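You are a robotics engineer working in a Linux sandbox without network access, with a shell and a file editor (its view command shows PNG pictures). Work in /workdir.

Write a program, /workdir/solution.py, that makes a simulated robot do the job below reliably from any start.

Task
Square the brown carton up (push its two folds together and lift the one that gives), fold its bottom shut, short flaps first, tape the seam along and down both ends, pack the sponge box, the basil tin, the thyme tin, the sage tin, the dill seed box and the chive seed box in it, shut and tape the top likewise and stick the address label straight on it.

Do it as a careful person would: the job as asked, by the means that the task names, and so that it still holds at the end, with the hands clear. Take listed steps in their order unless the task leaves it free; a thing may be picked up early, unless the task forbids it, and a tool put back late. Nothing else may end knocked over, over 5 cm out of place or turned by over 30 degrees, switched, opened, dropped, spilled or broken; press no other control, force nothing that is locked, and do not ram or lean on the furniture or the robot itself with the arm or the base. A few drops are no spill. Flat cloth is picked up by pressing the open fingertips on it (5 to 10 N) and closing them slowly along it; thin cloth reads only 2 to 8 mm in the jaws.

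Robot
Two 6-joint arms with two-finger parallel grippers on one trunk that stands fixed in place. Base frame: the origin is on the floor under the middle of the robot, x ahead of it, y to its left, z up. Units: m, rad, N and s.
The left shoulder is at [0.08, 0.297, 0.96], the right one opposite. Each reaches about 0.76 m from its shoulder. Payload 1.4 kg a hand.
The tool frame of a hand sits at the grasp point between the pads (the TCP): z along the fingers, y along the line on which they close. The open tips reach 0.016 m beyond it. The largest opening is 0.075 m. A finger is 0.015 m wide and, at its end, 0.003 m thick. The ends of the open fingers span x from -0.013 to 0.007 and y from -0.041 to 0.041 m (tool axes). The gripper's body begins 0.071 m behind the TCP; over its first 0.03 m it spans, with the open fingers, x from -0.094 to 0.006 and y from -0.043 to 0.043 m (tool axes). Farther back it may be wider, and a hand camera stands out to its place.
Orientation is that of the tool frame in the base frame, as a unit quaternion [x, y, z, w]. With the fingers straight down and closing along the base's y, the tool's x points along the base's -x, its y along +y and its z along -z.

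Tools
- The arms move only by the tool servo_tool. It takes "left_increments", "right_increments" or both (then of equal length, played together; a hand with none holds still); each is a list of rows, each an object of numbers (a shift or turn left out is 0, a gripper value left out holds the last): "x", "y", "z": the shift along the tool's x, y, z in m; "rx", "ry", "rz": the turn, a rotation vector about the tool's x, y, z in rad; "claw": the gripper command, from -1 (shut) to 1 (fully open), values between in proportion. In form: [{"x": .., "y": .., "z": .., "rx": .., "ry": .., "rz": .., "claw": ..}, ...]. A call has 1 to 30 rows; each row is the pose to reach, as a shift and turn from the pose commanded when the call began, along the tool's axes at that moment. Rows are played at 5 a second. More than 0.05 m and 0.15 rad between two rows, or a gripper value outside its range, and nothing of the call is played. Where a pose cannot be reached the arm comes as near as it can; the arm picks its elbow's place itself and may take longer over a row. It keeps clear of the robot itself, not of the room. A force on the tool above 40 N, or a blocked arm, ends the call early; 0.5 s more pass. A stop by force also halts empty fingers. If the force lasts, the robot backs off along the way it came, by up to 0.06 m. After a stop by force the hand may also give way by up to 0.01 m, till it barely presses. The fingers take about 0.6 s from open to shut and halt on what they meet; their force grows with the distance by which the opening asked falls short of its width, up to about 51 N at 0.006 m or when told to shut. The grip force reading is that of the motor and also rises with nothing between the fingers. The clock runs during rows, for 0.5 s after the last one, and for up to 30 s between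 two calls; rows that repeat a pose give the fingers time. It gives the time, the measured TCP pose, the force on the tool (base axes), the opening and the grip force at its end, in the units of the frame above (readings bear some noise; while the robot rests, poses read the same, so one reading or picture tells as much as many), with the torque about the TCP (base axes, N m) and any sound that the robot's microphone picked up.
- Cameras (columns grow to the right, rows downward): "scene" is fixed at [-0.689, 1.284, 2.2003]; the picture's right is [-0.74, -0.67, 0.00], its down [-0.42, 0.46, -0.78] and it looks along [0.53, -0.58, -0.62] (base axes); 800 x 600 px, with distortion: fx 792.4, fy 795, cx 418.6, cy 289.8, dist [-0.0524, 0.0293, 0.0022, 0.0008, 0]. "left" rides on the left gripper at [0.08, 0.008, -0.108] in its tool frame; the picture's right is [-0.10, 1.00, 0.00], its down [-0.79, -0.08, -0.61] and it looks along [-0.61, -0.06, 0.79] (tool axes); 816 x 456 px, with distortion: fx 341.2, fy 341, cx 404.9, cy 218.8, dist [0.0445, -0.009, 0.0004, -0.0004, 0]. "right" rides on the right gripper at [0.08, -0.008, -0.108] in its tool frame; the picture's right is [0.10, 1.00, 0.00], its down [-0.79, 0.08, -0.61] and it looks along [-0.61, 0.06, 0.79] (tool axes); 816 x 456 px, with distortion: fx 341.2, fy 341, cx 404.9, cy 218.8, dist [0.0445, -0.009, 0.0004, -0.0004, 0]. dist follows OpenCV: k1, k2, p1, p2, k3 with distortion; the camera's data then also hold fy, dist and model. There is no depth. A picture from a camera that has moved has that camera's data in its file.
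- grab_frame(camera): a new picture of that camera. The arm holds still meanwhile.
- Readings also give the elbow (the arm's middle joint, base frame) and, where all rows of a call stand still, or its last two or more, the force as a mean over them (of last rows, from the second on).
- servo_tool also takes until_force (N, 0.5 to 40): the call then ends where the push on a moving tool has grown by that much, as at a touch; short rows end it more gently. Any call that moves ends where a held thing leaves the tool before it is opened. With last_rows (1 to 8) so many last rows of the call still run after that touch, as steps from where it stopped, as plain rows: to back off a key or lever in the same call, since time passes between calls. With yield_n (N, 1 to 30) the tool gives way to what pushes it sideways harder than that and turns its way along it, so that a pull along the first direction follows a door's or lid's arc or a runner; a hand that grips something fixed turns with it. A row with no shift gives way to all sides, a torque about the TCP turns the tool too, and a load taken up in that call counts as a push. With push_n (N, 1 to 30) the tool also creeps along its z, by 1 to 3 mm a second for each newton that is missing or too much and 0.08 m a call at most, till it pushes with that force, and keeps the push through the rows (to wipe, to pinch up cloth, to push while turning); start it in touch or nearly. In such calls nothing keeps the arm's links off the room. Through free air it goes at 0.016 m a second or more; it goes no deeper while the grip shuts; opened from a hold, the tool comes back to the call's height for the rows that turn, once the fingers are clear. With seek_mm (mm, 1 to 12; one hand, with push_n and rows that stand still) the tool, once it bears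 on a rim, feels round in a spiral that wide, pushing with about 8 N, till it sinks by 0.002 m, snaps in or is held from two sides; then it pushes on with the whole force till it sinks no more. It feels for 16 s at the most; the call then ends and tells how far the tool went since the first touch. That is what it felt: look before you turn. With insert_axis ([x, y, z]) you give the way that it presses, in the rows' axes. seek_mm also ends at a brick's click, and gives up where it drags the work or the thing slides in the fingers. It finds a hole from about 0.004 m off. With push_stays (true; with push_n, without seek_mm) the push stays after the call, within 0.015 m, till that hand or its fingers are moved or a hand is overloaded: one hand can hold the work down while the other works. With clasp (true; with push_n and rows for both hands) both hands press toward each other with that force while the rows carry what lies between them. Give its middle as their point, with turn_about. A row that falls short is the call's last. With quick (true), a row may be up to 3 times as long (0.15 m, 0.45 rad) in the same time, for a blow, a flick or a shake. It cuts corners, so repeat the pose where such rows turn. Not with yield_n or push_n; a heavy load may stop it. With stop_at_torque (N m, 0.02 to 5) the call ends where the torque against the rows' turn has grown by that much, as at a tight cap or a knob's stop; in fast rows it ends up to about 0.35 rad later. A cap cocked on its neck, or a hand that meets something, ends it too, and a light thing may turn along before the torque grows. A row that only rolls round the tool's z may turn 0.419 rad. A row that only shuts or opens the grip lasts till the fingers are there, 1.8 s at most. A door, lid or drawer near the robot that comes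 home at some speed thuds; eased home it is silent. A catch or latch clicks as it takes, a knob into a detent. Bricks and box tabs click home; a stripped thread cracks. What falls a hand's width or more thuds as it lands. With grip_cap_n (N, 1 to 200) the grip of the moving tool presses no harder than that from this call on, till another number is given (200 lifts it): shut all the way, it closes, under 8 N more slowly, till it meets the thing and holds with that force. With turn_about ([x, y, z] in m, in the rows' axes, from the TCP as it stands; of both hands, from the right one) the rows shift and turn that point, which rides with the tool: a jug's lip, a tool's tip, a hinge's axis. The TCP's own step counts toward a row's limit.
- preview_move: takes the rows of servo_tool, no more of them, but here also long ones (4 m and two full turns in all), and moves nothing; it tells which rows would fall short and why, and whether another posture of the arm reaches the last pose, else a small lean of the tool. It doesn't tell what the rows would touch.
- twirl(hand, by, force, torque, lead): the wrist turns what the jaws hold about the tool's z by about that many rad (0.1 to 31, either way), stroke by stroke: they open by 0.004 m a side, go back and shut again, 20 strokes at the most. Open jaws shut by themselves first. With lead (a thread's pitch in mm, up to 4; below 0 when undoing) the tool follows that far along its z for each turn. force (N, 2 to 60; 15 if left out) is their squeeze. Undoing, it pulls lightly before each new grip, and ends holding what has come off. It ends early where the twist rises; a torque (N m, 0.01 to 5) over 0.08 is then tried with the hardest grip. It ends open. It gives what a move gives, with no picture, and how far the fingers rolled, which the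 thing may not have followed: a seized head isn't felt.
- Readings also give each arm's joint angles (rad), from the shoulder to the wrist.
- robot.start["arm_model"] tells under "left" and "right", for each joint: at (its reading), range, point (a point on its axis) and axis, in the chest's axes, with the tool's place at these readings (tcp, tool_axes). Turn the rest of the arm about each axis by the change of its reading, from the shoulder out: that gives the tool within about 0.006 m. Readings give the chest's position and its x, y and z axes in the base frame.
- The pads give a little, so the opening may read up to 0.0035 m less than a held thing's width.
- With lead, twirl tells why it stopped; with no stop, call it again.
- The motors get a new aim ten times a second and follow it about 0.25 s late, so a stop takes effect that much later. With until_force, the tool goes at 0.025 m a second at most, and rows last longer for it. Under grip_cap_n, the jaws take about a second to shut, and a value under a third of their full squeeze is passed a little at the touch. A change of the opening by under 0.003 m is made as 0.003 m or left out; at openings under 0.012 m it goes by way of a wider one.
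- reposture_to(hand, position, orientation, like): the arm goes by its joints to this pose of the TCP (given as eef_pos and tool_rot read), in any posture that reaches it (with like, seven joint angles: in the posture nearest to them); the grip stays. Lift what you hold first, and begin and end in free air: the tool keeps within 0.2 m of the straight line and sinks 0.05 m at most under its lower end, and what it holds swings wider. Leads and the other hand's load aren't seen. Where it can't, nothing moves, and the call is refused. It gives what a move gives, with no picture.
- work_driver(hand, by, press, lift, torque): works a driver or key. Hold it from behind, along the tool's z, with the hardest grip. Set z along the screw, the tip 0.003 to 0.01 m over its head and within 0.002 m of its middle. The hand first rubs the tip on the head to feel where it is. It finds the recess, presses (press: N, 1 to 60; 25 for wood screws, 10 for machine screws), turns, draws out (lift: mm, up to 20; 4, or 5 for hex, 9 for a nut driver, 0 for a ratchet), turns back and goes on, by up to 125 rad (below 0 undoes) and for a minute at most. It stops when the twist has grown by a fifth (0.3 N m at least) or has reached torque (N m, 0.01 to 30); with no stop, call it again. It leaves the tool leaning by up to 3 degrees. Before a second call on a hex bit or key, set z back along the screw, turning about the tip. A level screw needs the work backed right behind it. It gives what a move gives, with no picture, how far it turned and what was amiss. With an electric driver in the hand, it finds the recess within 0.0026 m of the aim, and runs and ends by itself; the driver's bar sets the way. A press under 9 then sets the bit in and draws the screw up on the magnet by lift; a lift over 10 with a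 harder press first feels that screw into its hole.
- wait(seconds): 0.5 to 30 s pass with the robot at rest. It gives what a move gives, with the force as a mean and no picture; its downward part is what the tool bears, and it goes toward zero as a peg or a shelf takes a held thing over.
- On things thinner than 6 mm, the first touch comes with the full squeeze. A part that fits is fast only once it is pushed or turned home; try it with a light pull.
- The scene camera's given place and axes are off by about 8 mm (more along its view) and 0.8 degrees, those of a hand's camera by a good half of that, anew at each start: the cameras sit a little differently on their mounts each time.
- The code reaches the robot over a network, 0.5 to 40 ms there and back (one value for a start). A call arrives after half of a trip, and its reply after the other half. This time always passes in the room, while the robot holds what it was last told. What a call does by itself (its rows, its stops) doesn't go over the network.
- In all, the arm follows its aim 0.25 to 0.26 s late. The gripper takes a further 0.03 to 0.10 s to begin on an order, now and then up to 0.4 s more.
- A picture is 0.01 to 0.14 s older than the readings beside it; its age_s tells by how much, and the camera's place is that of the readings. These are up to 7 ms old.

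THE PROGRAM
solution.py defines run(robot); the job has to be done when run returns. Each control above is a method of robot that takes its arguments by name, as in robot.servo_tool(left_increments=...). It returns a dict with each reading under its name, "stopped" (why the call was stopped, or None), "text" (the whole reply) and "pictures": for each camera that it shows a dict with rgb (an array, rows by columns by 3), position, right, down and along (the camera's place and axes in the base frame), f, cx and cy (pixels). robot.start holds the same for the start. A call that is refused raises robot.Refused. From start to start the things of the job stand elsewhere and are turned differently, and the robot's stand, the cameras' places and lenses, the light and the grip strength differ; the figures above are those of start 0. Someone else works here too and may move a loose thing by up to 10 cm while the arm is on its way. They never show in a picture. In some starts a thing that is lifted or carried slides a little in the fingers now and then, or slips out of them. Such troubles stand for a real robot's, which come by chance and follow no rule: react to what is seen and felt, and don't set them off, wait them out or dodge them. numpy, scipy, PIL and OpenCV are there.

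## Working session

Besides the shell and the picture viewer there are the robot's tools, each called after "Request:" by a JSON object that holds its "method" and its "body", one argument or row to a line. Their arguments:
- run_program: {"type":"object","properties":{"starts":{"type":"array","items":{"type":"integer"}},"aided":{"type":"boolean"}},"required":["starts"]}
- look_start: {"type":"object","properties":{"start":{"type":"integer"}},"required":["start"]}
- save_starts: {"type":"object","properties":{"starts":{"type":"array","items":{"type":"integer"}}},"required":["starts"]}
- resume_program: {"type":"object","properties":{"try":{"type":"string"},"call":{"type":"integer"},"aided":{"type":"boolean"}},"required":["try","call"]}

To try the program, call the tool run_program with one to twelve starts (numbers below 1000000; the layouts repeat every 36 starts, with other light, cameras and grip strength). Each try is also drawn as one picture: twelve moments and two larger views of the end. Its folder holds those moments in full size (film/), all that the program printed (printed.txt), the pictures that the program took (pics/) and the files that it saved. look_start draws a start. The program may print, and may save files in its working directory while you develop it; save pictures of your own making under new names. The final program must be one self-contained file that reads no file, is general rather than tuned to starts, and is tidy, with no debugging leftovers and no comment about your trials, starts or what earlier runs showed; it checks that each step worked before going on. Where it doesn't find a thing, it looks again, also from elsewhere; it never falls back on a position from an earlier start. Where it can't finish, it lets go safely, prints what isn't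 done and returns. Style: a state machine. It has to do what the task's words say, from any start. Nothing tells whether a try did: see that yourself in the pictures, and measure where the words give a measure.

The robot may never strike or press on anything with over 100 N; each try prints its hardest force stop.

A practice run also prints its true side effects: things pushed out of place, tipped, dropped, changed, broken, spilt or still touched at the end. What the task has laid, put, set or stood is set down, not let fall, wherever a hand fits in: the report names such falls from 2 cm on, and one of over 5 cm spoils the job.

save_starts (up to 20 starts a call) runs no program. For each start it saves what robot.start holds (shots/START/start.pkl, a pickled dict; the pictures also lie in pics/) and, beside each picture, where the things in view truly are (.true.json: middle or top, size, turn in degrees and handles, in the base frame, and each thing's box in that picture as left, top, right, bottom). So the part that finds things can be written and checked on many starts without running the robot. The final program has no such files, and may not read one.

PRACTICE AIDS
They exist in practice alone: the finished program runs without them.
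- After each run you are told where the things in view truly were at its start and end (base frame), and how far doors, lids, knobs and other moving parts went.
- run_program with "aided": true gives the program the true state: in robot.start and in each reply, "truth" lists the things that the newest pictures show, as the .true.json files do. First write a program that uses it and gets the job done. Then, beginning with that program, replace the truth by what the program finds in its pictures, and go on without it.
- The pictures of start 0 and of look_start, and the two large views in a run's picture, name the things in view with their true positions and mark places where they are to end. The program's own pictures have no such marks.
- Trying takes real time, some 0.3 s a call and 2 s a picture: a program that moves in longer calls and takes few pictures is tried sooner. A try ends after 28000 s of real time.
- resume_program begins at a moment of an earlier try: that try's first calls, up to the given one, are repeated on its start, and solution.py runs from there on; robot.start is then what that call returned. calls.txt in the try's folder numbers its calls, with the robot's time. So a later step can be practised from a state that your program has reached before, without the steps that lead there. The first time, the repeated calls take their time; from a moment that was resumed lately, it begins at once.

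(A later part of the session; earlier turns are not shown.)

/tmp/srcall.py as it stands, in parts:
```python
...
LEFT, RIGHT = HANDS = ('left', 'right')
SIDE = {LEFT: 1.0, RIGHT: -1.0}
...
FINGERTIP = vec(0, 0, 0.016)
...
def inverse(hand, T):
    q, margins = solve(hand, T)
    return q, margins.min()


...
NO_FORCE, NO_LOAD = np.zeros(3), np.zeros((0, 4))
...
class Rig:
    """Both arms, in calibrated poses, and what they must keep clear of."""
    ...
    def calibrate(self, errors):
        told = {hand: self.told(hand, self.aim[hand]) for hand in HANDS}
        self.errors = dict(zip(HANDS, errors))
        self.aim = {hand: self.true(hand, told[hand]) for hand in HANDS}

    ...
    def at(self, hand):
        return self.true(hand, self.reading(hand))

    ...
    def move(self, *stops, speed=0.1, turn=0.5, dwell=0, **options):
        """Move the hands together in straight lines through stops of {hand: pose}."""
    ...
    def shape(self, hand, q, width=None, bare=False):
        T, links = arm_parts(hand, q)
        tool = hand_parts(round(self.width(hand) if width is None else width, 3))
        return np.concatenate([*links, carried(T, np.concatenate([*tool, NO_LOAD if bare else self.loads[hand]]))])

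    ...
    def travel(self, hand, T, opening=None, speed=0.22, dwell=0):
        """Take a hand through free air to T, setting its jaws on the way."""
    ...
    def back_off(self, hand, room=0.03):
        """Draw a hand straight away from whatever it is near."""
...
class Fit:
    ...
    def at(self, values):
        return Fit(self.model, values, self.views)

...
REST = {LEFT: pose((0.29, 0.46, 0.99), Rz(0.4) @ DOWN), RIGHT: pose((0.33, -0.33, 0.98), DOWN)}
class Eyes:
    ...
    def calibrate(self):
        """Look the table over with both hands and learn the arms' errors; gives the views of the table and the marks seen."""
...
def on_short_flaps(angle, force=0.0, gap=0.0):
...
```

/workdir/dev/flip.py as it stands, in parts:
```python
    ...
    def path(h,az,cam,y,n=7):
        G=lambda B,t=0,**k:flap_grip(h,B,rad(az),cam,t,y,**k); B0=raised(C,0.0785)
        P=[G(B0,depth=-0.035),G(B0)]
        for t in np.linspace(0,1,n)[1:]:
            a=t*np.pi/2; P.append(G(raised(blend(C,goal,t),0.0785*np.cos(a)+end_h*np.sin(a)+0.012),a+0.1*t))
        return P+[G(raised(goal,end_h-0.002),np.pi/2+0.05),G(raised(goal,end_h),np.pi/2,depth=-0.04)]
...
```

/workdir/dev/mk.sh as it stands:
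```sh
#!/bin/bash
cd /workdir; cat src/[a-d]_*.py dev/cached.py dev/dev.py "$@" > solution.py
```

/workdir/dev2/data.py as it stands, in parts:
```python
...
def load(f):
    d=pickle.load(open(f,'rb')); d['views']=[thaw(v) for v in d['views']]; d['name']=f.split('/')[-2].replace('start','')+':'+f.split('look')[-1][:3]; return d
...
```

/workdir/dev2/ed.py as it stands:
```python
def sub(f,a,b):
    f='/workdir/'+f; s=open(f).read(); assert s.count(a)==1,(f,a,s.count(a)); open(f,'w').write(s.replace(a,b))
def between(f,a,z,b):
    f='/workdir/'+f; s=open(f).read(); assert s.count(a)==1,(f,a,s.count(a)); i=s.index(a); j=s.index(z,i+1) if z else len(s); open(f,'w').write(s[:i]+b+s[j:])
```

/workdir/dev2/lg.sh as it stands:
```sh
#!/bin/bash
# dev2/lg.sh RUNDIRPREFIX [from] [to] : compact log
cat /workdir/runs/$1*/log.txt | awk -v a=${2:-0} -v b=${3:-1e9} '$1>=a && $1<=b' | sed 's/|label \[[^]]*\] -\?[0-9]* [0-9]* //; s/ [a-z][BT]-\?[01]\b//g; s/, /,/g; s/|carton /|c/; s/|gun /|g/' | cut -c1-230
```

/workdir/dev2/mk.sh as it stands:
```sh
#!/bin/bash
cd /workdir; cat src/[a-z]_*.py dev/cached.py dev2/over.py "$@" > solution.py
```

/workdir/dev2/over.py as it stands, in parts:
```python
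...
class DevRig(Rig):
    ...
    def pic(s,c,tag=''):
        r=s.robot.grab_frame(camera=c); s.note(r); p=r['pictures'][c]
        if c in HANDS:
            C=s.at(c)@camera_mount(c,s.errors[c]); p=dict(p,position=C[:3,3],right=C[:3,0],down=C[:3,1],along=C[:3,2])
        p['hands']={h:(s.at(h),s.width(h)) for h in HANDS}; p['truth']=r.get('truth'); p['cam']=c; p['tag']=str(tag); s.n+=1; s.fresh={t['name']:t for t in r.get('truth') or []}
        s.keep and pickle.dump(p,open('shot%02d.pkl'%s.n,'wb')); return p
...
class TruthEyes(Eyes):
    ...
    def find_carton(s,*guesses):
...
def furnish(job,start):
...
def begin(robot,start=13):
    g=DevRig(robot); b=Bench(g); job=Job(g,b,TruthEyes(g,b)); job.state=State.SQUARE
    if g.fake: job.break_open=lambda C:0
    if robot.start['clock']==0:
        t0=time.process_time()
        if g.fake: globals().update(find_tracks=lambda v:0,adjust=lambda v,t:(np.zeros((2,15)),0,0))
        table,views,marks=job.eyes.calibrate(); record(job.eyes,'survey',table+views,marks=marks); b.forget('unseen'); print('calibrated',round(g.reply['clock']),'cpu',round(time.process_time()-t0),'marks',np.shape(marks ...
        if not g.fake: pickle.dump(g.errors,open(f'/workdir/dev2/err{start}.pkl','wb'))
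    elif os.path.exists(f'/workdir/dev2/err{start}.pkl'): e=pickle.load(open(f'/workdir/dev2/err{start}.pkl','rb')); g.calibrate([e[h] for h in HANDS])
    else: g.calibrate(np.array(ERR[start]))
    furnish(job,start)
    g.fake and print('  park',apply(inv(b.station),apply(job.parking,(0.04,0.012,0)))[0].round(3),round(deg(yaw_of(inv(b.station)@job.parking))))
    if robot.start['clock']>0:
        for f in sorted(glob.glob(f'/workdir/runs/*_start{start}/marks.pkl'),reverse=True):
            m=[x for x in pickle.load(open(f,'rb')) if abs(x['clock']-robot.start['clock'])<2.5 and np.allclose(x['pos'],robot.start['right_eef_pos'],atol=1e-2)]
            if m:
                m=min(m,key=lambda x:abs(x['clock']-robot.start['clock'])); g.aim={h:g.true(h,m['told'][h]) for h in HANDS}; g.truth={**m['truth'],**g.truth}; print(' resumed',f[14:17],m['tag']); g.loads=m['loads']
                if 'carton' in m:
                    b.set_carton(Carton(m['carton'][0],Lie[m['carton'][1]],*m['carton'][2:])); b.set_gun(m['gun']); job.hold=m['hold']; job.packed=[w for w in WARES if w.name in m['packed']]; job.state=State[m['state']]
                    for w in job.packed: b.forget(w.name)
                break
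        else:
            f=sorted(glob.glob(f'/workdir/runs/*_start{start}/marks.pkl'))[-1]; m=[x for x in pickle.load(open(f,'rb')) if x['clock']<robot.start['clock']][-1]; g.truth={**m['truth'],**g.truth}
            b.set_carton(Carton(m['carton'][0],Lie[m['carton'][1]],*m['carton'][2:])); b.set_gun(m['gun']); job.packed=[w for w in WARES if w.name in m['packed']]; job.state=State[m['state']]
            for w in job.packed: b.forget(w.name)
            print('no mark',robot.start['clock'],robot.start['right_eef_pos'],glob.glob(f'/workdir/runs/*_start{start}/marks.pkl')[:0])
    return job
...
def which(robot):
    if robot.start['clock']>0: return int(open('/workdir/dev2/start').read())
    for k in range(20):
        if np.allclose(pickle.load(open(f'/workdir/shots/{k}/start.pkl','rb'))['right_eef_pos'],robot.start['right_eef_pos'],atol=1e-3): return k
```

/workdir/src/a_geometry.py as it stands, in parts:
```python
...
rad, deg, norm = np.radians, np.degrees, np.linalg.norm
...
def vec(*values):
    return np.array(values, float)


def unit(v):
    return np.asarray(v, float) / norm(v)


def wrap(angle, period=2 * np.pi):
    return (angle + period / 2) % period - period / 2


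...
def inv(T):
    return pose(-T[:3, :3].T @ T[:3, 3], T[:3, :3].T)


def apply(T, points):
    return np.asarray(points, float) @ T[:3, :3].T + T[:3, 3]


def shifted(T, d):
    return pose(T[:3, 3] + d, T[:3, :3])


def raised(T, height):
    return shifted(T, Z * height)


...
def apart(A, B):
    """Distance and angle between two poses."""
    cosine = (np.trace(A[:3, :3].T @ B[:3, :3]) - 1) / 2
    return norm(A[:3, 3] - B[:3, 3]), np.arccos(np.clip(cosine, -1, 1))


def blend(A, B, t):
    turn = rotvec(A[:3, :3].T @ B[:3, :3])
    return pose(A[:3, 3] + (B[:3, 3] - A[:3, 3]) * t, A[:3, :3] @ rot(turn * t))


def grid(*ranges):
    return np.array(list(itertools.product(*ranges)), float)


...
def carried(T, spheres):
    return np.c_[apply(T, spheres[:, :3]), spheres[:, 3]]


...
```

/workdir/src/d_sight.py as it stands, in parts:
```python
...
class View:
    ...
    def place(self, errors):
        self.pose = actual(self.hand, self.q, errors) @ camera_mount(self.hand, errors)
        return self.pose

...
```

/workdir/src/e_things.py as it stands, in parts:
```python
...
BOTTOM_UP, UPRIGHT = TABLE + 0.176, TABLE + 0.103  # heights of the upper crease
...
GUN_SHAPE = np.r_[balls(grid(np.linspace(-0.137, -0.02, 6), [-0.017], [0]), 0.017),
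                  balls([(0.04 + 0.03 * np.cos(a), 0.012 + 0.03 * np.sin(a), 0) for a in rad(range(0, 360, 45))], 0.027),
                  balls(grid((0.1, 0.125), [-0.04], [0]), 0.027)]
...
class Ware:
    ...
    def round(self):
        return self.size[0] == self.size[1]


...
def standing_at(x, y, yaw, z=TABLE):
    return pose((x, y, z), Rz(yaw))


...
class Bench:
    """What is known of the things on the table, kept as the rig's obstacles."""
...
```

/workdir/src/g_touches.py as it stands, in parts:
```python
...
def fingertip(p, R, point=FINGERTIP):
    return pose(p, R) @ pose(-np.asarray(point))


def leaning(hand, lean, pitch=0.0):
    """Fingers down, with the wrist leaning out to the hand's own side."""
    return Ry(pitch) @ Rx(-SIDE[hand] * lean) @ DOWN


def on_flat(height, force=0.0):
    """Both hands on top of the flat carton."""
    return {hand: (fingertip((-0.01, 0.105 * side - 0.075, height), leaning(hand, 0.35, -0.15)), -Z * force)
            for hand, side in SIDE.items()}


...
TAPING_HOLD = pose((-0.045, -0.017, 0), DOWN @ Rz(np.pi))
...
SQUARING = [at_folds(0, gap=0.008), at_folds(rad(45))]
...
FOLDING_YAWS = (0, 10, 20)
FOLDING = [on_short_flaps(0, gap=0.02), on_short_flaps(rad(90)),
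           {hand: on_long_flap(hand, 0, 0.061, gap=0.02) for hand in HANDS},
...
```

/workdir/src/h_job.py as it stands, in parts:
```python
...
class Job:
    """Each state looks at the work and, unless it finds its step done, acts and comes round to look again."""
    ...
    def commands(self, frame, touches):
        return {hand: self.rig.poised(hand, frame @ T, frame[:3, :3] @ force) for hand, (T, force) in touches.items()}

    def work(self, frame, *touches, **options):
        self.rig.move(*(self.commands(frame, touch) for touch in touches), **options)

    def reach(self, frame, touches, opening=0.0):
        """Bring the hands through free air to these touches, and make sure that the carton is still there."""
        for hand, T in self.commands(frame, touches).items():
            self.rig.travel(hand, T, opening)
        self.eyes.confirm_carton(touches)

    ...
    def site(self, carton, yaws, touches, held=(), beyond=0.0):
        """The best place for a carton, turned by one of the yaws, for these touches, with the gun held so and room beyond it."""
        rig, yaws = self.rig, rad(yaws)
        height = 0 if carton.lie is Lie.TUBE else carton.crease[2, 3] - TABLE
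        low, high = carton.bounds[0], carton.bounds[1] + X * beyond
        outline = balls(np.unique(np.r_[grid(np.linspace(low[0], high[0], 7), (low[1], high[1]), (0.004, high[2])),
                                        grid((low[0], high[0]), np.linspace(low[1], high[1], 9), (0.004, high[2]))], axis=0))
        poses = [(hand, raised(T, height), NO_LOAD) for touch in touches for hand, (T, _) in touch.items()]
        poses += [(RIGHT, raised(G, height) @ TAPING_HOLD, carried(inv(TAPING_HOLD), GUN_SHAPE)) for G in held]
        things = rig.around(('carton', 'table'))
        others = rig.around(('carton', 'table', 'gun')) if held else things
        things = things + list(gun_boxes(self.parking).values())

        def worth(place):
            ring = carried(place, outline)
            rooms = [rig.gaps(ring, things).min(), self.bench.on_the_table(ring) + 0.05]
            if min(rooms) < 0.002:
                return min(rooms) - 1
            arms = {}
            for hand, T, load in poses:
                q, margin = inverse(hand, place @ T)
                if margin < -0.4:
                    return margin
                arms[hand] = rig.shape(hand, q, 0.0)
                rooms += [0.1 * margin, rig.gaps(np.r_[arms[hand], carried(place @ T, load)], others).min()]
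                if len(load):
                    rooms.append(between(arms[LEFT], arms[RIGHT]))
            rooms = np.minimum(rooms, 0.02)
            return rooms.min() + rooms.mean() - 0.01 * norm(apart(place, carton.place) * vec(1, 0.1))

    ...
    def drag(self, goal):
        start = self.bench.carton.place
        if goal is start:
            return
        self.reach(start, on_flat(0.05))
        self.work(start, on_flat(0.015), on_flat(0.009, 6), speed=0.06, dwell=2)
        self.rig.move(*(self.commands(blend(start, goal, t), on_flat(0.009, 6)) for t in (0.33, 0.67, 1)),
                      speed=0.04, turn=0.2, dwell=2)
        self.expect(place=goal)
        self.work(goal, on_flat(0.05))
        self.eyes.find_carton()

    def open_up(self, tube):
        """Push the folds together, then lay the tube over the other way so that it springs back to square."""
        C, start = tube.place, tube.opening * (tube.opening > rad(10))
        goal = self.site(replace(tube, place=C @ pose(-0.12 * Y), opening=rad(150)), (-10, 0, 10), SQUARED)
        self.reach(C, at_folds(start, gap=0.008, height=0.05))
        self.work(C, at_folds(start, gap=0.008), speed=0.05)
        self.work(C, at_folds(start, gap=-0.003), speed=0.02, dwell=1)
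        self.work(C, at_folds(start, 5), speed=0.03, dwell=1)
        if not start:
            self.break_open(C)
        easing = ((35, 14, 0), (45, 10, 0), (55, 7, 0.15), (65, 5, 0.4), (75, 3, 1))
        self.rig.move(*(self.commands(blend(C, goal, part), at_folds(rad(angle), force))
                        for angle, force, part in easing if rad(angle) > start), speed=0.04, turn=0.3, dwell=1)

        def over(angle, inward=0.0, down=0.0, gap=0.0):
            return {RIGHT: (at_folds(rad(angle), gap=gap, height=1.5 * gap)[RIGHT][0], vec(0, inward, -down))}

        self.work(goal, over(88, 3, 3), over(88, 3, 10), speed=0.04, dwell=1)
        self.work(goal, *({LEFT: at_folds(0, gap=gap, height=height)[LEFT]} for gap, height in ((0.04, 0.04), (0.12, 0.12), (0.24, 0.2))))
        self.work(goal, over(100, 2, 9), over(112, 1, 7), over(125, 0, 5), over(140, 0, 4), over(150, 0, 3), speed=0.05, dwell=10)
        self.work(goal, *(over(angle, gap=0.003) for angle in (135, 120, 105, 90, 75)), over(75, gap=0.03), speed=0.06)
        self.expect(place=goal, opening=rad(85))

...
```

```bash
cd /workdir; dev2/lg.sh 088_start19 273 345 | cut -c1-260;  dev2/lg.sh 088_start3 1464 1570 | cut -c1-220 | sed 's/ [a-z][BTW]-\?[0-9]\+//g'
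```

```text
273.4 look:1088 bW93 lW87 rW87 |c[0.442,-0.099,0.742] -93 0 l[372,21,963]F[2,1,-1]w75 r[330,-231,964]F[1,-4,-1]w75
280.8 stand:1513 bW93 lW87 rW87 |c[0.442,-0.099,0.742] -93 0 l[372,21,963]F[2,-1,0]w75 r[329,-329,964]F[-1,0,-1]w75
290.2 stand:1514 bW93 lW87 rW87 |c[0.442,-0.099,0.742] -93 0 |g[0.411,-0.389,0.778] -9 0 l[300,-64,906]F[0,0,2]w40 r[330,-329,964]F[0,0,-1]w75
295.0 stand:1517 bW96 lW84 rW84 |c[0.416,-0.085,0.792] -94 24 l[387,-55,993]F[-2,3,-2]w40 r[330,-329,964]F[0,-1,-1]w75
296.9 stand:1518 bB-4 bW96 lW84 rW84 |c[0.41,-0.083,0.792] -94 25 l[372,-55,982]F[1,-1,1]w3 r[330,-329,964]F[0,1,-1]w75
301.1 stand:1519 bB2 bW97 lW83 rW83 |c[0.277,-0.054,0.869] -90 90 l[429,-26,982]F[-6,4,-4]w2 r[330,-329,964]F[0,0,0]w75
303.1 stand:1520 bB10 bW97 lW83 rW83 |c[0.3,-0.058,0.873] -90 93 l[445,-35,973]F[1,5,20]w3 r[330,-329,964]F[-1,0,0]w75
304.8 stand:1522 bW97 lW83 rW83 |c[0.281,-0.059,0.866] -89 90 l[431,-28,955]F[-2,2,1]w40 r[330,-329,964]F[0,1,-1]w75
305.9 stand:1523 bW97 lW83 rW83 |c[0.281,-0.059,0.866] -89 90 l[427,-3,996]F[-4,3,-3]w40 r[330,-329,964]F[0,0,0]w75
312.5 look:1088 lW83 rW83 |c[0.281,-0.059,0.866] -89 90 |g[0.411,-0.389,0.778] -9 0 l[241,-2,1037]F[-1,-2,0]w75 r[330,-329,964]F[0,0,0]w75
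319.1 look:1088 lW83 rW83 |c[0.281,-0.059,0.866] -89 90 l[241,-2,1037]F[-2,-2,1]w75 r[271,-197,1008]F[0,2,0]w75
328.6 fold_short:1544 lW83 rW83 |c[0.281,-0.059,0.866] -89 90 l[325,75,969]F[-4,1,-1]w0 r[271,-197,1008]F[0,2,-1]w75
334.6 fold_short:1544 lW83 rW83 |c[0.281,-0.059,0.866] -89 90 l[324,75,968]F[-1,-1,1]w0 r[328,-208,968]F[-3,1,-3]w0
338.6 fold_short:1545 bB-2 bW92 fB-2 lB110 lW88 rB121 rW88 |c[0.281,-0.063,0.866] -89 90 l[326,-1,895]F[-3,1,2]w0 r[325,-138,889]F[-1,4,4]w0out of reach,approached as far as the arm can: row 16 (row 16: the arm would meet the othe
339.8 back_off:521 bW92 fB-2 lB98 lW88 rB124 rW88 |c[0.281,-0.063,0.866] -89 90 l[328,19,910]F[3,-6,4]w0 r[325,-139,888]F[-4,2,1]w0
341.7 back_off:521 bW93 fB-2 lB57 lW87 rB125 rW87 |c[0.279,-0.068,0.867] -88 90 l[329,55,917]F[3,-2,1]w0 r[326,-143,888]F[0,2,2]w0
343.1 back_off:521 bW93 fB-2 lB57 lW87 rB125 rW87 |c[0.279,-0.068,0.867] -88 90 l[329,95,924]F[3,-1,0]w0 r[326,-144,888]F[1,2,2]w0
345.0 back_off:521 bB-2 bW93 fB-2 lW87 rB118 rW87 |c[0.279,-0.102,0.889] -87 89 l[329,95,924]F[3,-2,-1]w0 r[326,-179,896]F[4,2,2]w0
1472.5 shove:1414 |c[0.367,0.253,0.792] -80 90 |g[0.457,-0.348,0.778] 6 0 l[270,381,847]F[-1,0,1]w0 r[393,-379,829]F[1,0,-1]w50
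1476.9 shove:1414 |c[0.367,0.253,0.792] -80 90 l[269,381,847]F[-1,0,1]w0 r[313,102,848]F[1,-1,2]w0
1479.1 shove:1415 |c[0.369,0.254,0.792] -79 90 l[270,353,821]F[-4,2,2]w0 r[313,131,827]F[-2,-6,3]w0
1484.7 shove:1416 |c[0.428,0.074,0.792] -89 90 l[348,188,821]F[-4,2,1]w0 r[352,-39,823]F[3,1,-2]w0
1486.1 shove:1419 |c[0.427,0.073,0.792] -89 90 l[349,213,846]F[0,0,-2]w0 r[353,-68,848]F[0,1,-3]w0
1490.3 look:1088 |c[0.427,0.073,0.792] -89 90 l[275,211,935]F[0,-1,1]w75 r[353,-68,848]F[0,1,-2]w0
1495.0 look:1088 |c[0.427,0.073,0.792] -89 90 l[275,211,935]F[1,-2,1]w75 r[283,-67,938]F[2,1,-2]w75
1504.8 look:1088 |c[0.427,0.073,0.792] -89 90 |g[0.457,-0.348,0.778] 6 0 l[275,211,935]F[0,-2,0]w75 r[429,-479,890]F[1,-1,1]w75
1513.3 label:1785 |c[0.427,0.073,0.792] -89 90 |g[0.457,-0.348,0.778] 6 0 l[275,211,935]F[0,-1,0]w75 r[376,-498,882]F[-1,0,3]w24
1516.2 label:1786 |c[0.427,0.073,0.792] -89 90 |g[0.457,-0.348,0.778] 6 0 l[275,211,935]F[0,-2,0]w75 r[406,-496,822]F[-3,1,2]w24
1517.7 label:1787 |c[0.427,0.073,0.792] -89 90 |g[0.457,-0.348,0.778] 6 0 l[275,211,935]F[0,0,0]w75 r[410,-497,832]F[0,0,-2]w10
1518.7 label:1788 |c[0.427,0.073,0.792] -89 90 |g[0.457,-0.348,0.778] 6 0 l[275,211,935]F[0,-1,0]w75 r[412,-497,834]F[0,0,-2]w10
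1520.2 label:1789 |c[0.427,0.073,0.792] -89 90 |g[0.457,-0.348,0.778] 6 0 l[275,211,935]F[0,-1,0]w75 r[412,-497,834]F[2,-1,1]w0
1524.4 label:1790 |c[0.427,0.073,0.792] -89 90 l[275,211,935]F[-1,-1,0]w75 r[427,-498,971]F[1,1,-2]w0
1528.1 lay_label:1797 |c[0.427,0.073,0.792] -89 90 l[313,202,905]F[-3,0,-1]w0 r[428,-498,972]F[1,0,-2]w0
1534.3 lay_label:1798 |c[0.427,0.073,0.792] -89 90 l[314,202,905]F[0,0,0]w0 r[314,63,989]F[-4,-2,-2]w0
1536.1 lay_label:1799 |c[0.427,0.073,0.792] -89 90 l[314,202,905]F[0,1,-1]w0 r[315,63,959]F[0,1,1]w0
1540.9 lay_label:1801 |c[0.427,0.073,0.792] -89 90 l[314,202,906]F[0,0,-1]w0 r[313,30,859]F[1,1,2]w0
1543.9 lay_label:1802 |c[0.427,0.073,0.792] -89 90 l[313,123,843]F[1,2,7]w0 r[313,30,859]F[-1,0,1]w0
1546.0 lay_label:1803 |c[0.426,0.026,0.792] -88 90 l[310,73,843]F[-1,5,8]w0 r[313,30,859]F[0,0,2]w0
1547.4 lay_label:1804 |c[0.426,0.026,0.792] -88 90 l[310,73,843]F[-2,5,8]w0 r[314,30,862]F[0,0,-2]w10
1549.3 lay_label:1805 |c[0.426,0.026,0.792] -88 90 l[310,73,843]F[-2,5,8]w0 r[315,-8,861]F[3,3,-1]w10
1550.7 lay_label:1806 |c[0.426,0.026,0.792] -88 90 l[310,73,843]F[-1,5,9]w0 r[319,-70,896]F[-1,0,-3]w10
1552.8 lay_label:1807 |c[0.427,-0.013,0.792] -87 90 l[310,32,843]F[-3,5,7]w0 r[319,-70,896]F[0,0,-1]w10
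1554.3 lay_label:1808 |c[0.427,-0.013,0.792] -87 90 l[315,25,893]F[4,-2,-2]w0 r[319,-70,897]F[0,1,-2]w10
1560.5 look:1088 |c[0.427,-0.013,0.792] -87 90 l[275,211,935]F[1,0,0]w75 r[320,-70,897]F[1,0,0]w10
1563.9 look:1088 |c[0.427,-0.013,0.792] -87 90 l[274,211,935]F[1,2,-1]w75 r[282,-66,938]F[-2,0,1]w75
1568.0 run:1984 |c[0.427,-0.013,0.792] -87 90 l[291,459,973]F[-3,-1,-2]w75 r[282,-66,938]F[-2,0,2]w75
```

```bash
cd /workdir; for r in 083_start0 086_start2 086_start3 086_start5 086_start7 088_start3 088_start16 088_start19 088_start18; do echo "== $r"; grep -B1 "break_open" runs/$r/log.txt | grep -v '^--' | sed 's/ [a-z][BT]-\?[0-9]\+//g; s/|gun \[[^]]*\] -\?[0-9]* [0-9]* //; s/|label \[[^]]*\] -\?[0-9]* [0-9]* //; s/, /,/g; s/ bW[0-9]*//; s/ rW[0-9]*//; s/w0//g; s/|carton //; s/break_open//;s/open_up//' | cut -c1-130 | head -${N:-7}; done
```

```text
== 083_start0
== 086_start2
235.9 :1203 lW2 [0.441,0.083,0.742] -102 0 l[453,192,739]F[4,3,1] r[378,-170,744]F[2,-4,2]
239.5 :1224 lW6 [0.444,0.085,0.742] -101 0 l[452,188,739]F[0,19,2] r[386,-164,755]F[0,-19,-2]
241.8 :1226 lW28 [0.444,0.084,0.742] -101 0 l[452,190,740]F[1,17,0] r[390,-149,810]F[-6,-19,4]
== 086_start3
208.1 :1203 lW2 [0.526,0.05,0.742] -97 0 l[529,159,739]F[3,4,1] r[481,-205,745]F[-8,-5,0]
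211.4 :1224 lW2 [0.523,0.026,0.742] -96 0 l[515,98,761]F[-6,1,1] r[495,-137,776]F[-1,0,-1]
213.8 :1226 lW2 [0.523,0.026,0.742] -96 0 l[517,101,764]F[-7,0,2] r[497,-132,825]F[-1,0,-3]
217.2 :1228 lW2 [0.521,0.025,0.745] -96 2 l[532,168,738]F[-3,0,1] r[478,-217,744]F[2,1,-1]
276.3 :1203 lW2 [0.439,0.033,0.742] -99 0 l[444,142,740]F[-1,3,0] r[388,-222,744]F[1,-4,-1]
279.8 :1224 lW6 [0.442,0.034,0.742] -98 0 l[443,138,740]F[-3,21,1] r[395,-216,755]F[0,-21,-1]
282.2 :1226 lW28 [0.442,0.033,0.742] -98 0 l[444,139,740]F[1,17,-2] r[399,-202,809]F[-2,-16,3]
== 086_start5
235.0 :1203 lW2 [0.493,0.176,0.743] -90 0 l[480,285,739]F[2,4,0] r[484,-83,745]F[-2,-5,-1]
238.4 :1224 lW5 [0.494,0.177,0.742] -90 0 l[478,279,739]F[-2,20,0] r[487,-75,755]F[1,-18,-2]
240.8 :1226 lW27 [0.494,0.176,0.742] -89 0 l[478,281,740]F[4,16,-1] r[489,-61,809]F[0,-17,3]
== 086_start7
234.6 :1203 lW2 [0.44,0.105,0.742] -91 0 l[430,215,740]F[-1,3,1] r[425,-153,744]F[-1,-4,-1]
237.9 :1224 lW5 [0.442,0.107,0.742] -91 0 l[430,212,741]F[1,18,0] r[428,-146,754]F[1,-19,-1]
240.5 :1226 lW27 [0.443,0.106,0.742] -90 0 l[431,212,740]F[4,18,-2] r[430,-132,808]F[-1,-17,4]
== 088_start3
209.4 :1471 lW2 [0.526,0.05,0.742] -98 0 l[529,159,738]F[6,2,0] r[482,-205,746]F[-6,-4,1]
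212.8 :1492 lW2 [0.529,0.052,0.743] -97 1 l[527,154,739]F[7,17,1] r[485,-198,753]F[-3,-18,-1]
215.2 :1494 lW2 [0.531,0.056,0.76] -97 10 l[529,158,739]F[-5,18,-3] r[489,-189,809]F[-4,-19,2]
218.6 :1496 lW2 [0.524,0.031,0.744] -97 1 l[530,168,738]F[8,-2,-2] r[479,-216,745]F[3,2,0]
278.9 :1471 lW2 [0.434,0.033,0.742] -99 0 l[440,142,739]F[3,3,1] r[385,-223,743]F[-1,-3,-1]
282.5 :1492 lW6 [0.438,0.035,0.742] -99 0 l[441,138,740]F[-1,21,0] r[391,-215,754]F[-5,-21,0]
284.9 :1494 lW28 [0.438,0.034,0.742] -98 0 l[442,139,740]F[8,15,-3] r[395,-202,809]F[-3,-17,4]
== 088_start16
236.4 :1471 lW2 [0.464,0.13,0.742] -88 0 l[449,238,741]F[-2,2,2] r[461,-129,745]F[-1,-3,0]
239.8 :1492 lW5 [0.465,0.131,0.742] -88 0 l[449,234,741]F[-4,18,1] r[465,-121,755]F[-2,-19,0]
242.1 :1494 lW26 [0.466,0.131,0.742] -87 0 l[449,235,741]F[0,16,-1] r[466,-108,808]F[1,-17,3]
== 088_start19
234.8 :1471 lW2 [0.446,0.01,0.742] -92 0 l[439,119,740]F[0,4,1] r[425,-249,744]F[0,-3,0]
238.0 :1492 lW6 [0.448,0.011,0.742] -92 0 l[440,115,740]F[-2,18,-1] r[428,-242,754]F[2,-18,-1]
240.6 :1494 lW26 [0.448,0.01,0.742] -92 0 l[441,115,740]F[-2,18,1] r[430,-229,807]F[0,-17,4]
== 088_start18
262.9 :1471 lW2 [0.384,0.034,0.742] -99 0 l[391,142,740]F[0,4,0] r[330,-221,745]F[-5,-4,0]
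266.2 :1492 lW2 [0.387,0.035,0.745] -99 1 l[393,137,741]F[0,19,1] r[334,-216,754]F[-2,-18,-2]
268.8 :1494 lW2 [0.387,0.038,0.76] -99 10 l[393,140,741]F[6,17,0] r[334,-208,806]F[-4,-21,-1]
271.9 :1496 lW2 [0.385,0.034,0.742] -99 0 l[393,152,740]F[4,-2,-2] r[327,-232,744]F[-3,1,2]
302.2 :1471 lW2 [0.385,0.037,0.742] -99 0 l[392,145,740]F[-2,5,0] r[336,-219,745]F[0,-5,-1]
305.8 :1492 lW2 [0.387,0.039,0.745] -98 1 l[392,141,741]F[5,21,2] r[341,-212,755]F[-5,-22,-2]
308.2 :1494 lW2 [0.387,0.042,0.76] -99 10 l[393,144,741]F[2,18,-1] r[340,-205,806]F[-3,-20,0]
```

```bash
cd /workdir; grep -h "out of reach" runs/088_start19/log.txt | sed 's/.*out of reach/out of reach/' | cut -c1-250; cat > /tmp/t.py <<'E'
from data import *
class R: start=dict(**{h+'_eef_pos':[.3,.3*SIDE[h],1] for h in HANDS},**{h+'_tool_rot':[0,1,0,0] for h in HANDS},**{h+'_gripper_width':0 for h in HANDS})
g=Rig(R())
def gap(B,a):
    t=on_short_flaps(rad(a),4); S={h:g.shape(h,inverse(h,B@T)[0],0.0) for h,(T,f) in t.items()}
    D=cdist(S[LEFT][:,:3],S[RIGHT][:,:3])-S[LEFT][:,3:]-S[RIGHT][:,3]; i,j=np.unravel_index(D.argmin(),D.shape)
    return round(D.min()*1e3),int(i),int(j),len(D)
for x,y,yaw in ((.357,-.06,1),(.38,-.06,1),(.41,-.06,1),(.44,0,0),(.44,0,20),(.5,0,10)):
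    print(x,y,yaw,[gap(standing_at(x,y,rad(yaw),BOTTOM_UP),a) for a in (100,120,140,160)])
E
dev2/py /tmp/t.py; for r in 086_start2 086_start5 086_start7 088_start3 088_start16 085_start0; do grep "fold_short" runs/$r/log.txt | grep "B1[0-9][0-9]\|T1[0-9][0-9]" | sed 's/|gun \[[^]]*\] -\?[0-9]* [0-9]* //; s/|label \[[^]]*\] -\?[0-9]* [0-9]* //; s/, /,/g; s/ [a-z]W[0-9]*//g' | cut -c1-170; done
```

```text
out of reach, approached as far as the arm can: row 16 (row 16: the arm would meet the other arm; short by 0.008 m and 0.052 rad)
out of reach, approached as far as the arm can: row 16 (row 16: the arm would meet the other arm; short by 0.006 m and 0.052 rad)
out of reach, approached as far as the arm can: row 15 (row 15: the arm would meet the other arm; short by 0.006 m and 0.052 rad)
out of reach, approached as far as the arm can: row 15 (row 15: the arm would meet the other arm; short by 0.005 m and 0.035 rad)
0.357 -0.06 1 [(52, 13, 13, 167), (23, 13, 13, 167), (5, 13, 13, 167), (8, 13, 13, 167)]
0.38 -0.06 1 [(56, 13, 13, 167), (27, 13, 13, 167), (8, 13, 13, 167), (11, 13, 13, 167)]
0.41 -0.06 1 [(60, 13, 13, 167), (31, 13, 13, 167), (12, 13, 13, 167), (15, 13, 13, 167)]
0.44 0 0 [(61, 13, 13, 167), (33, 13, 13, 167), (14, 13, 13, 167), (17, 13, 13, 167)]
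0.44 0 20 [(65, 109, 117, 167), (39, 13, 13, 167), (21, 13, 13, 167), (24, 13, 13, 167)]
0.5 0 10 [(69, 99, 107, 167), (44, 13, 13, 167), (26, 13, 13, 167), (28, 13, 13, 167)]
332.0 fold_short:1277 fB-2 lB148 lT0 rB153 rT0 |carton [0.325,-0.028,0.866] -79 90 l[351,68,876]F[-1,-4,1]w0 r[382,-113,875]F[2,5,2]w0
1107.0 fold_short:1277 lB90 lT159 rB90 rT138 |carton [0.409,0.084,0.792] -80 90 l[287,157,796]F[0,-4,-1]w0 r[319,-23,809]F[-5,-1,2]w0
357.4 fold_short:1277 fB-2 lB147 lT0 rB155 rT-0 |carton [0.353,0.064,0.866] -77 90 l[377,159,875]F[1,-4,2]w0 r[419,-20,875]F[-7,0,0]w0
1187.7 fold_short:1277 lB90 lT150 rB90 rT151 |carton [0.504,0.122,0.792] -81 90 l[383,192,801]F[2,-5,2]w0 r[413,10,802]F[4,8,2]w0
327.8 fold_short:1277 fB-2 lB149 lT0 rB153 rT-0 |carton [0.326,-0.006,0.866] -80 90 l[355,89,876]F[1,-4,3]w0 r[386,-92,875]F[-2,2,1]w0
1059.7 fold_short:1277 bT-1 lB90 lT148 rB90 rT150 |carton [0.449,0.059,0.792] -91 90 l[344,147,803]F[1,-5,3]w0 r[340,-35,802]F[1,3,1]w0
403.1 fold_short:1545 fB-2 lB146 lT-1 rB150 rT2 |carton [0.278,-0.061,0.862] -87 88 l[321,27,874]F[-4,1,0]w0 r[328,-152,875]F[-3,4,1]w0
1142.3 fold_short:1545 lB90 lT153 rB90 rT124 |carton [0.459,0.04,0.792] -65 90 l[324,83,800]F[-2,-3,1]w0 r[390,-70,809]F[0,10,16]w0
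1179.1 fold_short:1545 lB90 lT154 rB90 rT126 |carton [0.459,0.04,0.792] -65 90 l[321,83,802]F[-1,0,0]w0 r[394,-73,809]F[-6,6,13]w0
1218.2 fold_short:1545 lB90 lT154 rB90 rT140 |carton [0.459,0.04,0.792] -65 90 l[321,82,801]F[-1,0,1]w0 r[397,-79,803]F[2,9,10]w0
351.6 fold_short:1545 fB-2 lB149 lT0 rB152 rT-0 |carton [0.334,0.029,0.866] -78 90 l[360,124,876]F[-4,-2,1]w0 r[398,-52,875]F[2,6,2]w0
1079.1 fold_short:1545 bT0 lB90 lT152 rB90 rT152 |carton [0.461,0.058,0.794] -93 91 l[360,151,803]F[-1,-4,0]w0 r[350,-32,802]F[3,6,1]w0
999.7 fold_short:1274 bT0 lB90 lT152 rB90 rT149 |carton [0.444,0.017,0.792] -91 90 l[339,107,802]F[-5,-2,1]w0 r[335,-76,803]F[-3,4,1]w0
```

```bash
cd /workdir; cat dev2/ed.py; python - <<'E'
import sys; sys.path.insert(0,'dev2')
from ed import *
sub('src/g_touches.py','''    return {hand: (fingertip((-0.01, 0.105 * side - 0.075, height), leaning(hand, 0.35, -0.15)), -Z * force)
            for hand, side in SIDE.items()}''','''    return {hand: (fingertip((-0.01, 0.09 * side - 0.015, 0.01 - 0.002 * side + height), leaning(hand, 0.6, -0.15)), -Z * force)
            for hand, side in SIDE.items()}''')
sub('src/h_job.py','''        self.reach(start, on_flat(0.05))
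        self.work(start, on_flat(0.015), on_flat(0.009, 6), speed=0.06, dwell=2)
        self.rig.move(*(self.commands(blend(start, goal, t), on_flat(0.009, 6)) for t in (0.33, 0.67, 1)),''','''        self.reach(start, on_flat(0.04))
        self.work(start, on_flat(0.006), on_flat(0, 5), speed=0.06, dwell=2)
        self.rig.move(*(self.commands(blend(start, goal, t), on_flat(0, 5)) for t in (0.33, 0.67, 1)),''')
sub('src/h_job.py','self.work(goal, on_flat(0.05))','self.work(goal, on_flat(0.04))')
sub('src/g_touches.py','on_short_flaps(0, gap=0.02), on_short_flaps(rad(90)),','on_short_flaps(0, gap=0.02), on_short_flaps(rad(140)),')
sub('src/h_job.py','''        poses = [(hand, raised(T, height), NO_LOAD) for touch in touches for hand, (T, _) in touch.items()]
        poses += [(RIGHT, raised(G, height) @ TAPING_HOLD, carried(inv(TAPING_HOLD), GUN_SHAPE)) for G in held]''','''        poses = [(hand, raised(T, height), NO_LOAD, len(touch) > 1 and hand == [*touch][-1])
                 for touch in touches for hand, (T, _) in touch.items()]
        poses += [(RIGHT, raised(G, height) @ TAPING_HOLD, carried(inv(TAPING_HOLD), GUN_SHAPE), True) for G in held]''')
sub('src/h_job.py','for hand, T, load in poses:','for hand, T, load, paired in poses:')
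sub('src/h_job.py','''                if len(load):
                    rooms.append(between(arms[LEFT], arms[RIGHT]))''','''                if paired:
                    rooms.append(between(arms[LEFT], arms[RIGHT]) - 0.008 * (not held))''')
E
cat > dev2/x10.py <<'E'
def quick(robot):
    start=which(robot); g=DevRig(robot); b=Bench(g); job=Job(g,b,TruthEyes(g,b)); e=pickle.load(open(f'/workdir/dev2/err{start}.pkl','rb')); g.calibrate([e[h] for h in HANDS]); furnish(job,start); return job,start
def folds(angle,force,p,gap=0.0,height=0.0):
    rl,rh,ll,lh=p
    stop=vec(-0.01,0.112+gap,lh); fold=vec(-0.01,-0.11-gap-0.152*np.cos(angle),rh+max(0.152*np.sin(angle-rad(2)),0))
    push,seat=unit(stop-fold)*force,-Z*(2+force/5)*(height==0)*(lh<0.002)
    return {LEFT:(fingertip(stop+Z*height,leaning(LEFT,ll,-0.15)),seat-push),RIGHT:(fingertip(fold+Z*height,leaning(RIGHT,rl,-0.15)),push)}
def run(robot):
    job,start=quick(robot); g=job.rig; b=job.bench
    g.travel(RIGHT,REST[RIGHT]); tube=job.eyes.find_carton(); goal=job.site(tube,(-10,0,10),SQUARING); job.drag(goal)
    print('dragged off',(apply(inv(goal),b.carton.place[:3,3])*1e3).round(),round(deg(apart(goal,b.carton.place)[1])))
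    def now():
        t=g.truth; c=t['brown carton']; return standing_at(*c['centre'][:2],wrap(rad(c['yaw']+90),np.pi)),t['brown carton left wall']['now'],c['tilt']
    rng=np.random.default_rng(start); out=[]
    P=grid((0.0,0.15,0.3,0.5),(0.003,0.006),(0.1,0.3,0.55),(0.001,0.004)); rng.shuffle(P)
    job.reach(b.carton.place,folds(0,0,P[0],0.008,0.05))
    for p in P:
        try:
            C,o,_=now()
            job.work(C,folds(0,0,p,0.01,0.03),speed=0.1); job.work(C,folds(0,0,p,0.008),folds(0,0,p,-0.003),folds(0,5,p),speed=0.04,dwell=1); r=[]
            for F in (12,17,22,27):
                job.work(C,folds(rad(7),F,p),speed=0.04,dwell=3); r.append(now()[1])
                if r[-1]>6 or norm(apply(g.at(LEFT),FINGERTIP)-apply(g.at(RIGHT),FINGERTIP))<0.33: break
            over=len(r)<4 and r[-1]<=6; out.append((*p,o,-1 if over else (12,17,22,27)[len(r)-1] if r[-1]>6 else 99,r))
            job.work(C,folds(rad(4),5,p),folds(0,0,p,0.01),folds(0,0,p,0.01,0.03),speed=0.08)
            C,o,_=now()
            if o>2.4:
                job.work(C,{LEFT:on_flat(0.03)[LEFT]},speed=0.15); job.work(C,{LEFT:(shifted(on_flat(0.002,7)[LEFT][0],-Y*0.1),-7*Z)},speed=0.12,dwell=5); job.work(C,{LEFT:on_flat(0.03)[LEFT]},speed=0.15)
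        except Trouble as e:
            out.append((*p,0,-2,str(e)[:40]))
            for h in HANDS: g.back_off(h)
        pickle.dump(out,open('out.pkl','wb'))
    print(now())
E
dev2/mk.sh dev2/x10.py; ls dev2/err*
```

```text
def sub(f,a,b):
    f='/workdir/'+f; s=open(f).read(); assert s.count(a)==1,(f,a,s.count(a)); open(f,'w').write(s.replace(a,b))
def between(f,a,z,b):
    f='/workdir/'+f; s=open(f).read(); assert s.count(a)==1,(f,a,s.count(a)); i=s.index(a); j=s.index(z,i+1) if z else len(s); open(f,'w').write(s[:i]+b+s[j:])
dev2/err0.pkl
dev2/err1.pkl
dev2/err16.pkl
dev2/err18.pkl
dev2/err19.pkl
dev2/err2.pkl
dev2/err5.pkl
dev2/err7.pkl
```

```bash
cd /workdir; python - <<'E'
import pickle,numpy as np
for k in range(20):
    s=pickle.load(open(f'shots/{k}/start.pkl','rb')); print(k,s['right_eef_pos'],s['left_eef_pos'],np.round(s['pictures']['scene']['position'],2)) if k in(1,3,4,6) else 0
import sys; sys.path.insert(0,'dev2')
from ed import *
sub('dev2/over.py',"if np.allclose(pickle.load(open(f'/workdir/shots/{k}/start.pkl','rb'))['right_eef_pos'],robot.start['right_eef_pos'],atol=1e-3): return k",
"s=pickle.load(open(f'/workdir/shots/{k}/start.pkl','rb'))\n        if all(np.allclose(s[h+'_eef_pos'],robot.start[h+'_eef_pos'],atol=1e-3) for h in HANDS) and (type(robot).__name__=='Fake' or np.allclose(s['pictures']['scene']['position'],robot.start['pictures']['scene']['position'],atol=1e-3)): return k")
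E
mv dev2/err1.pkl dev2/err3.pkl; dev2/mk.sh dev2/x10.py; grep -n "which\|start" dev/fake.py | head
```

```text
1 [0.272, -0.0308, 0.9656] [0.2845, 0.2737, 1.0314] [0.11 0.41 1.7 ]
3 [0.2725, -0.0305, 0.9656] [0.2014, 0.5169, 1.0218] [0.11 0.68 1.62]
4 [0.2736, 0.0056, 0.966] [0.1794, 0.5304, 0.9653] [0.15 0.53 1.74]
6 [0.2734, 0.0009, 0.9661] [0.3046, 0.3688, 0.9656] [-0.34  1.28  1.82]
9:            st=pickle.load(open(f'/workdir/shots/{run}/start.pkl','rb')); s.clock=0; s.w={h:0.075 for h in S.HANDS}; s.truth=[]; s.T={h:S.pose(st[h+'_eef_pos'],Ro.from_quat(st[h+'_tool_rot']).as_matrix()) for h in S.HANDS}; s.start=s.rep(); return
10:        start=int(run.split('start')[1]); m=[x for x in pickle.load(open(f'/workdir/runs/{run}/marks.pkl','rb')) if x['tag']==tag][-1]
11:        s.clock=m['clock']; s.T={h:np.eye(4) for h in S.HANDS}; s.w={h:0.0 for h in S.HANDS}; s.truth=list(m['truth'].values()); s.start=s.rep()
12:        s.T={h:m['told'][h] if 'told' in m else S.old_told(start,h,m['cmd'][h]) for h in S.HANDS}; s.start=s.rep(); s.start['right_eef_pos']=m['pos']; s.log=[]
```

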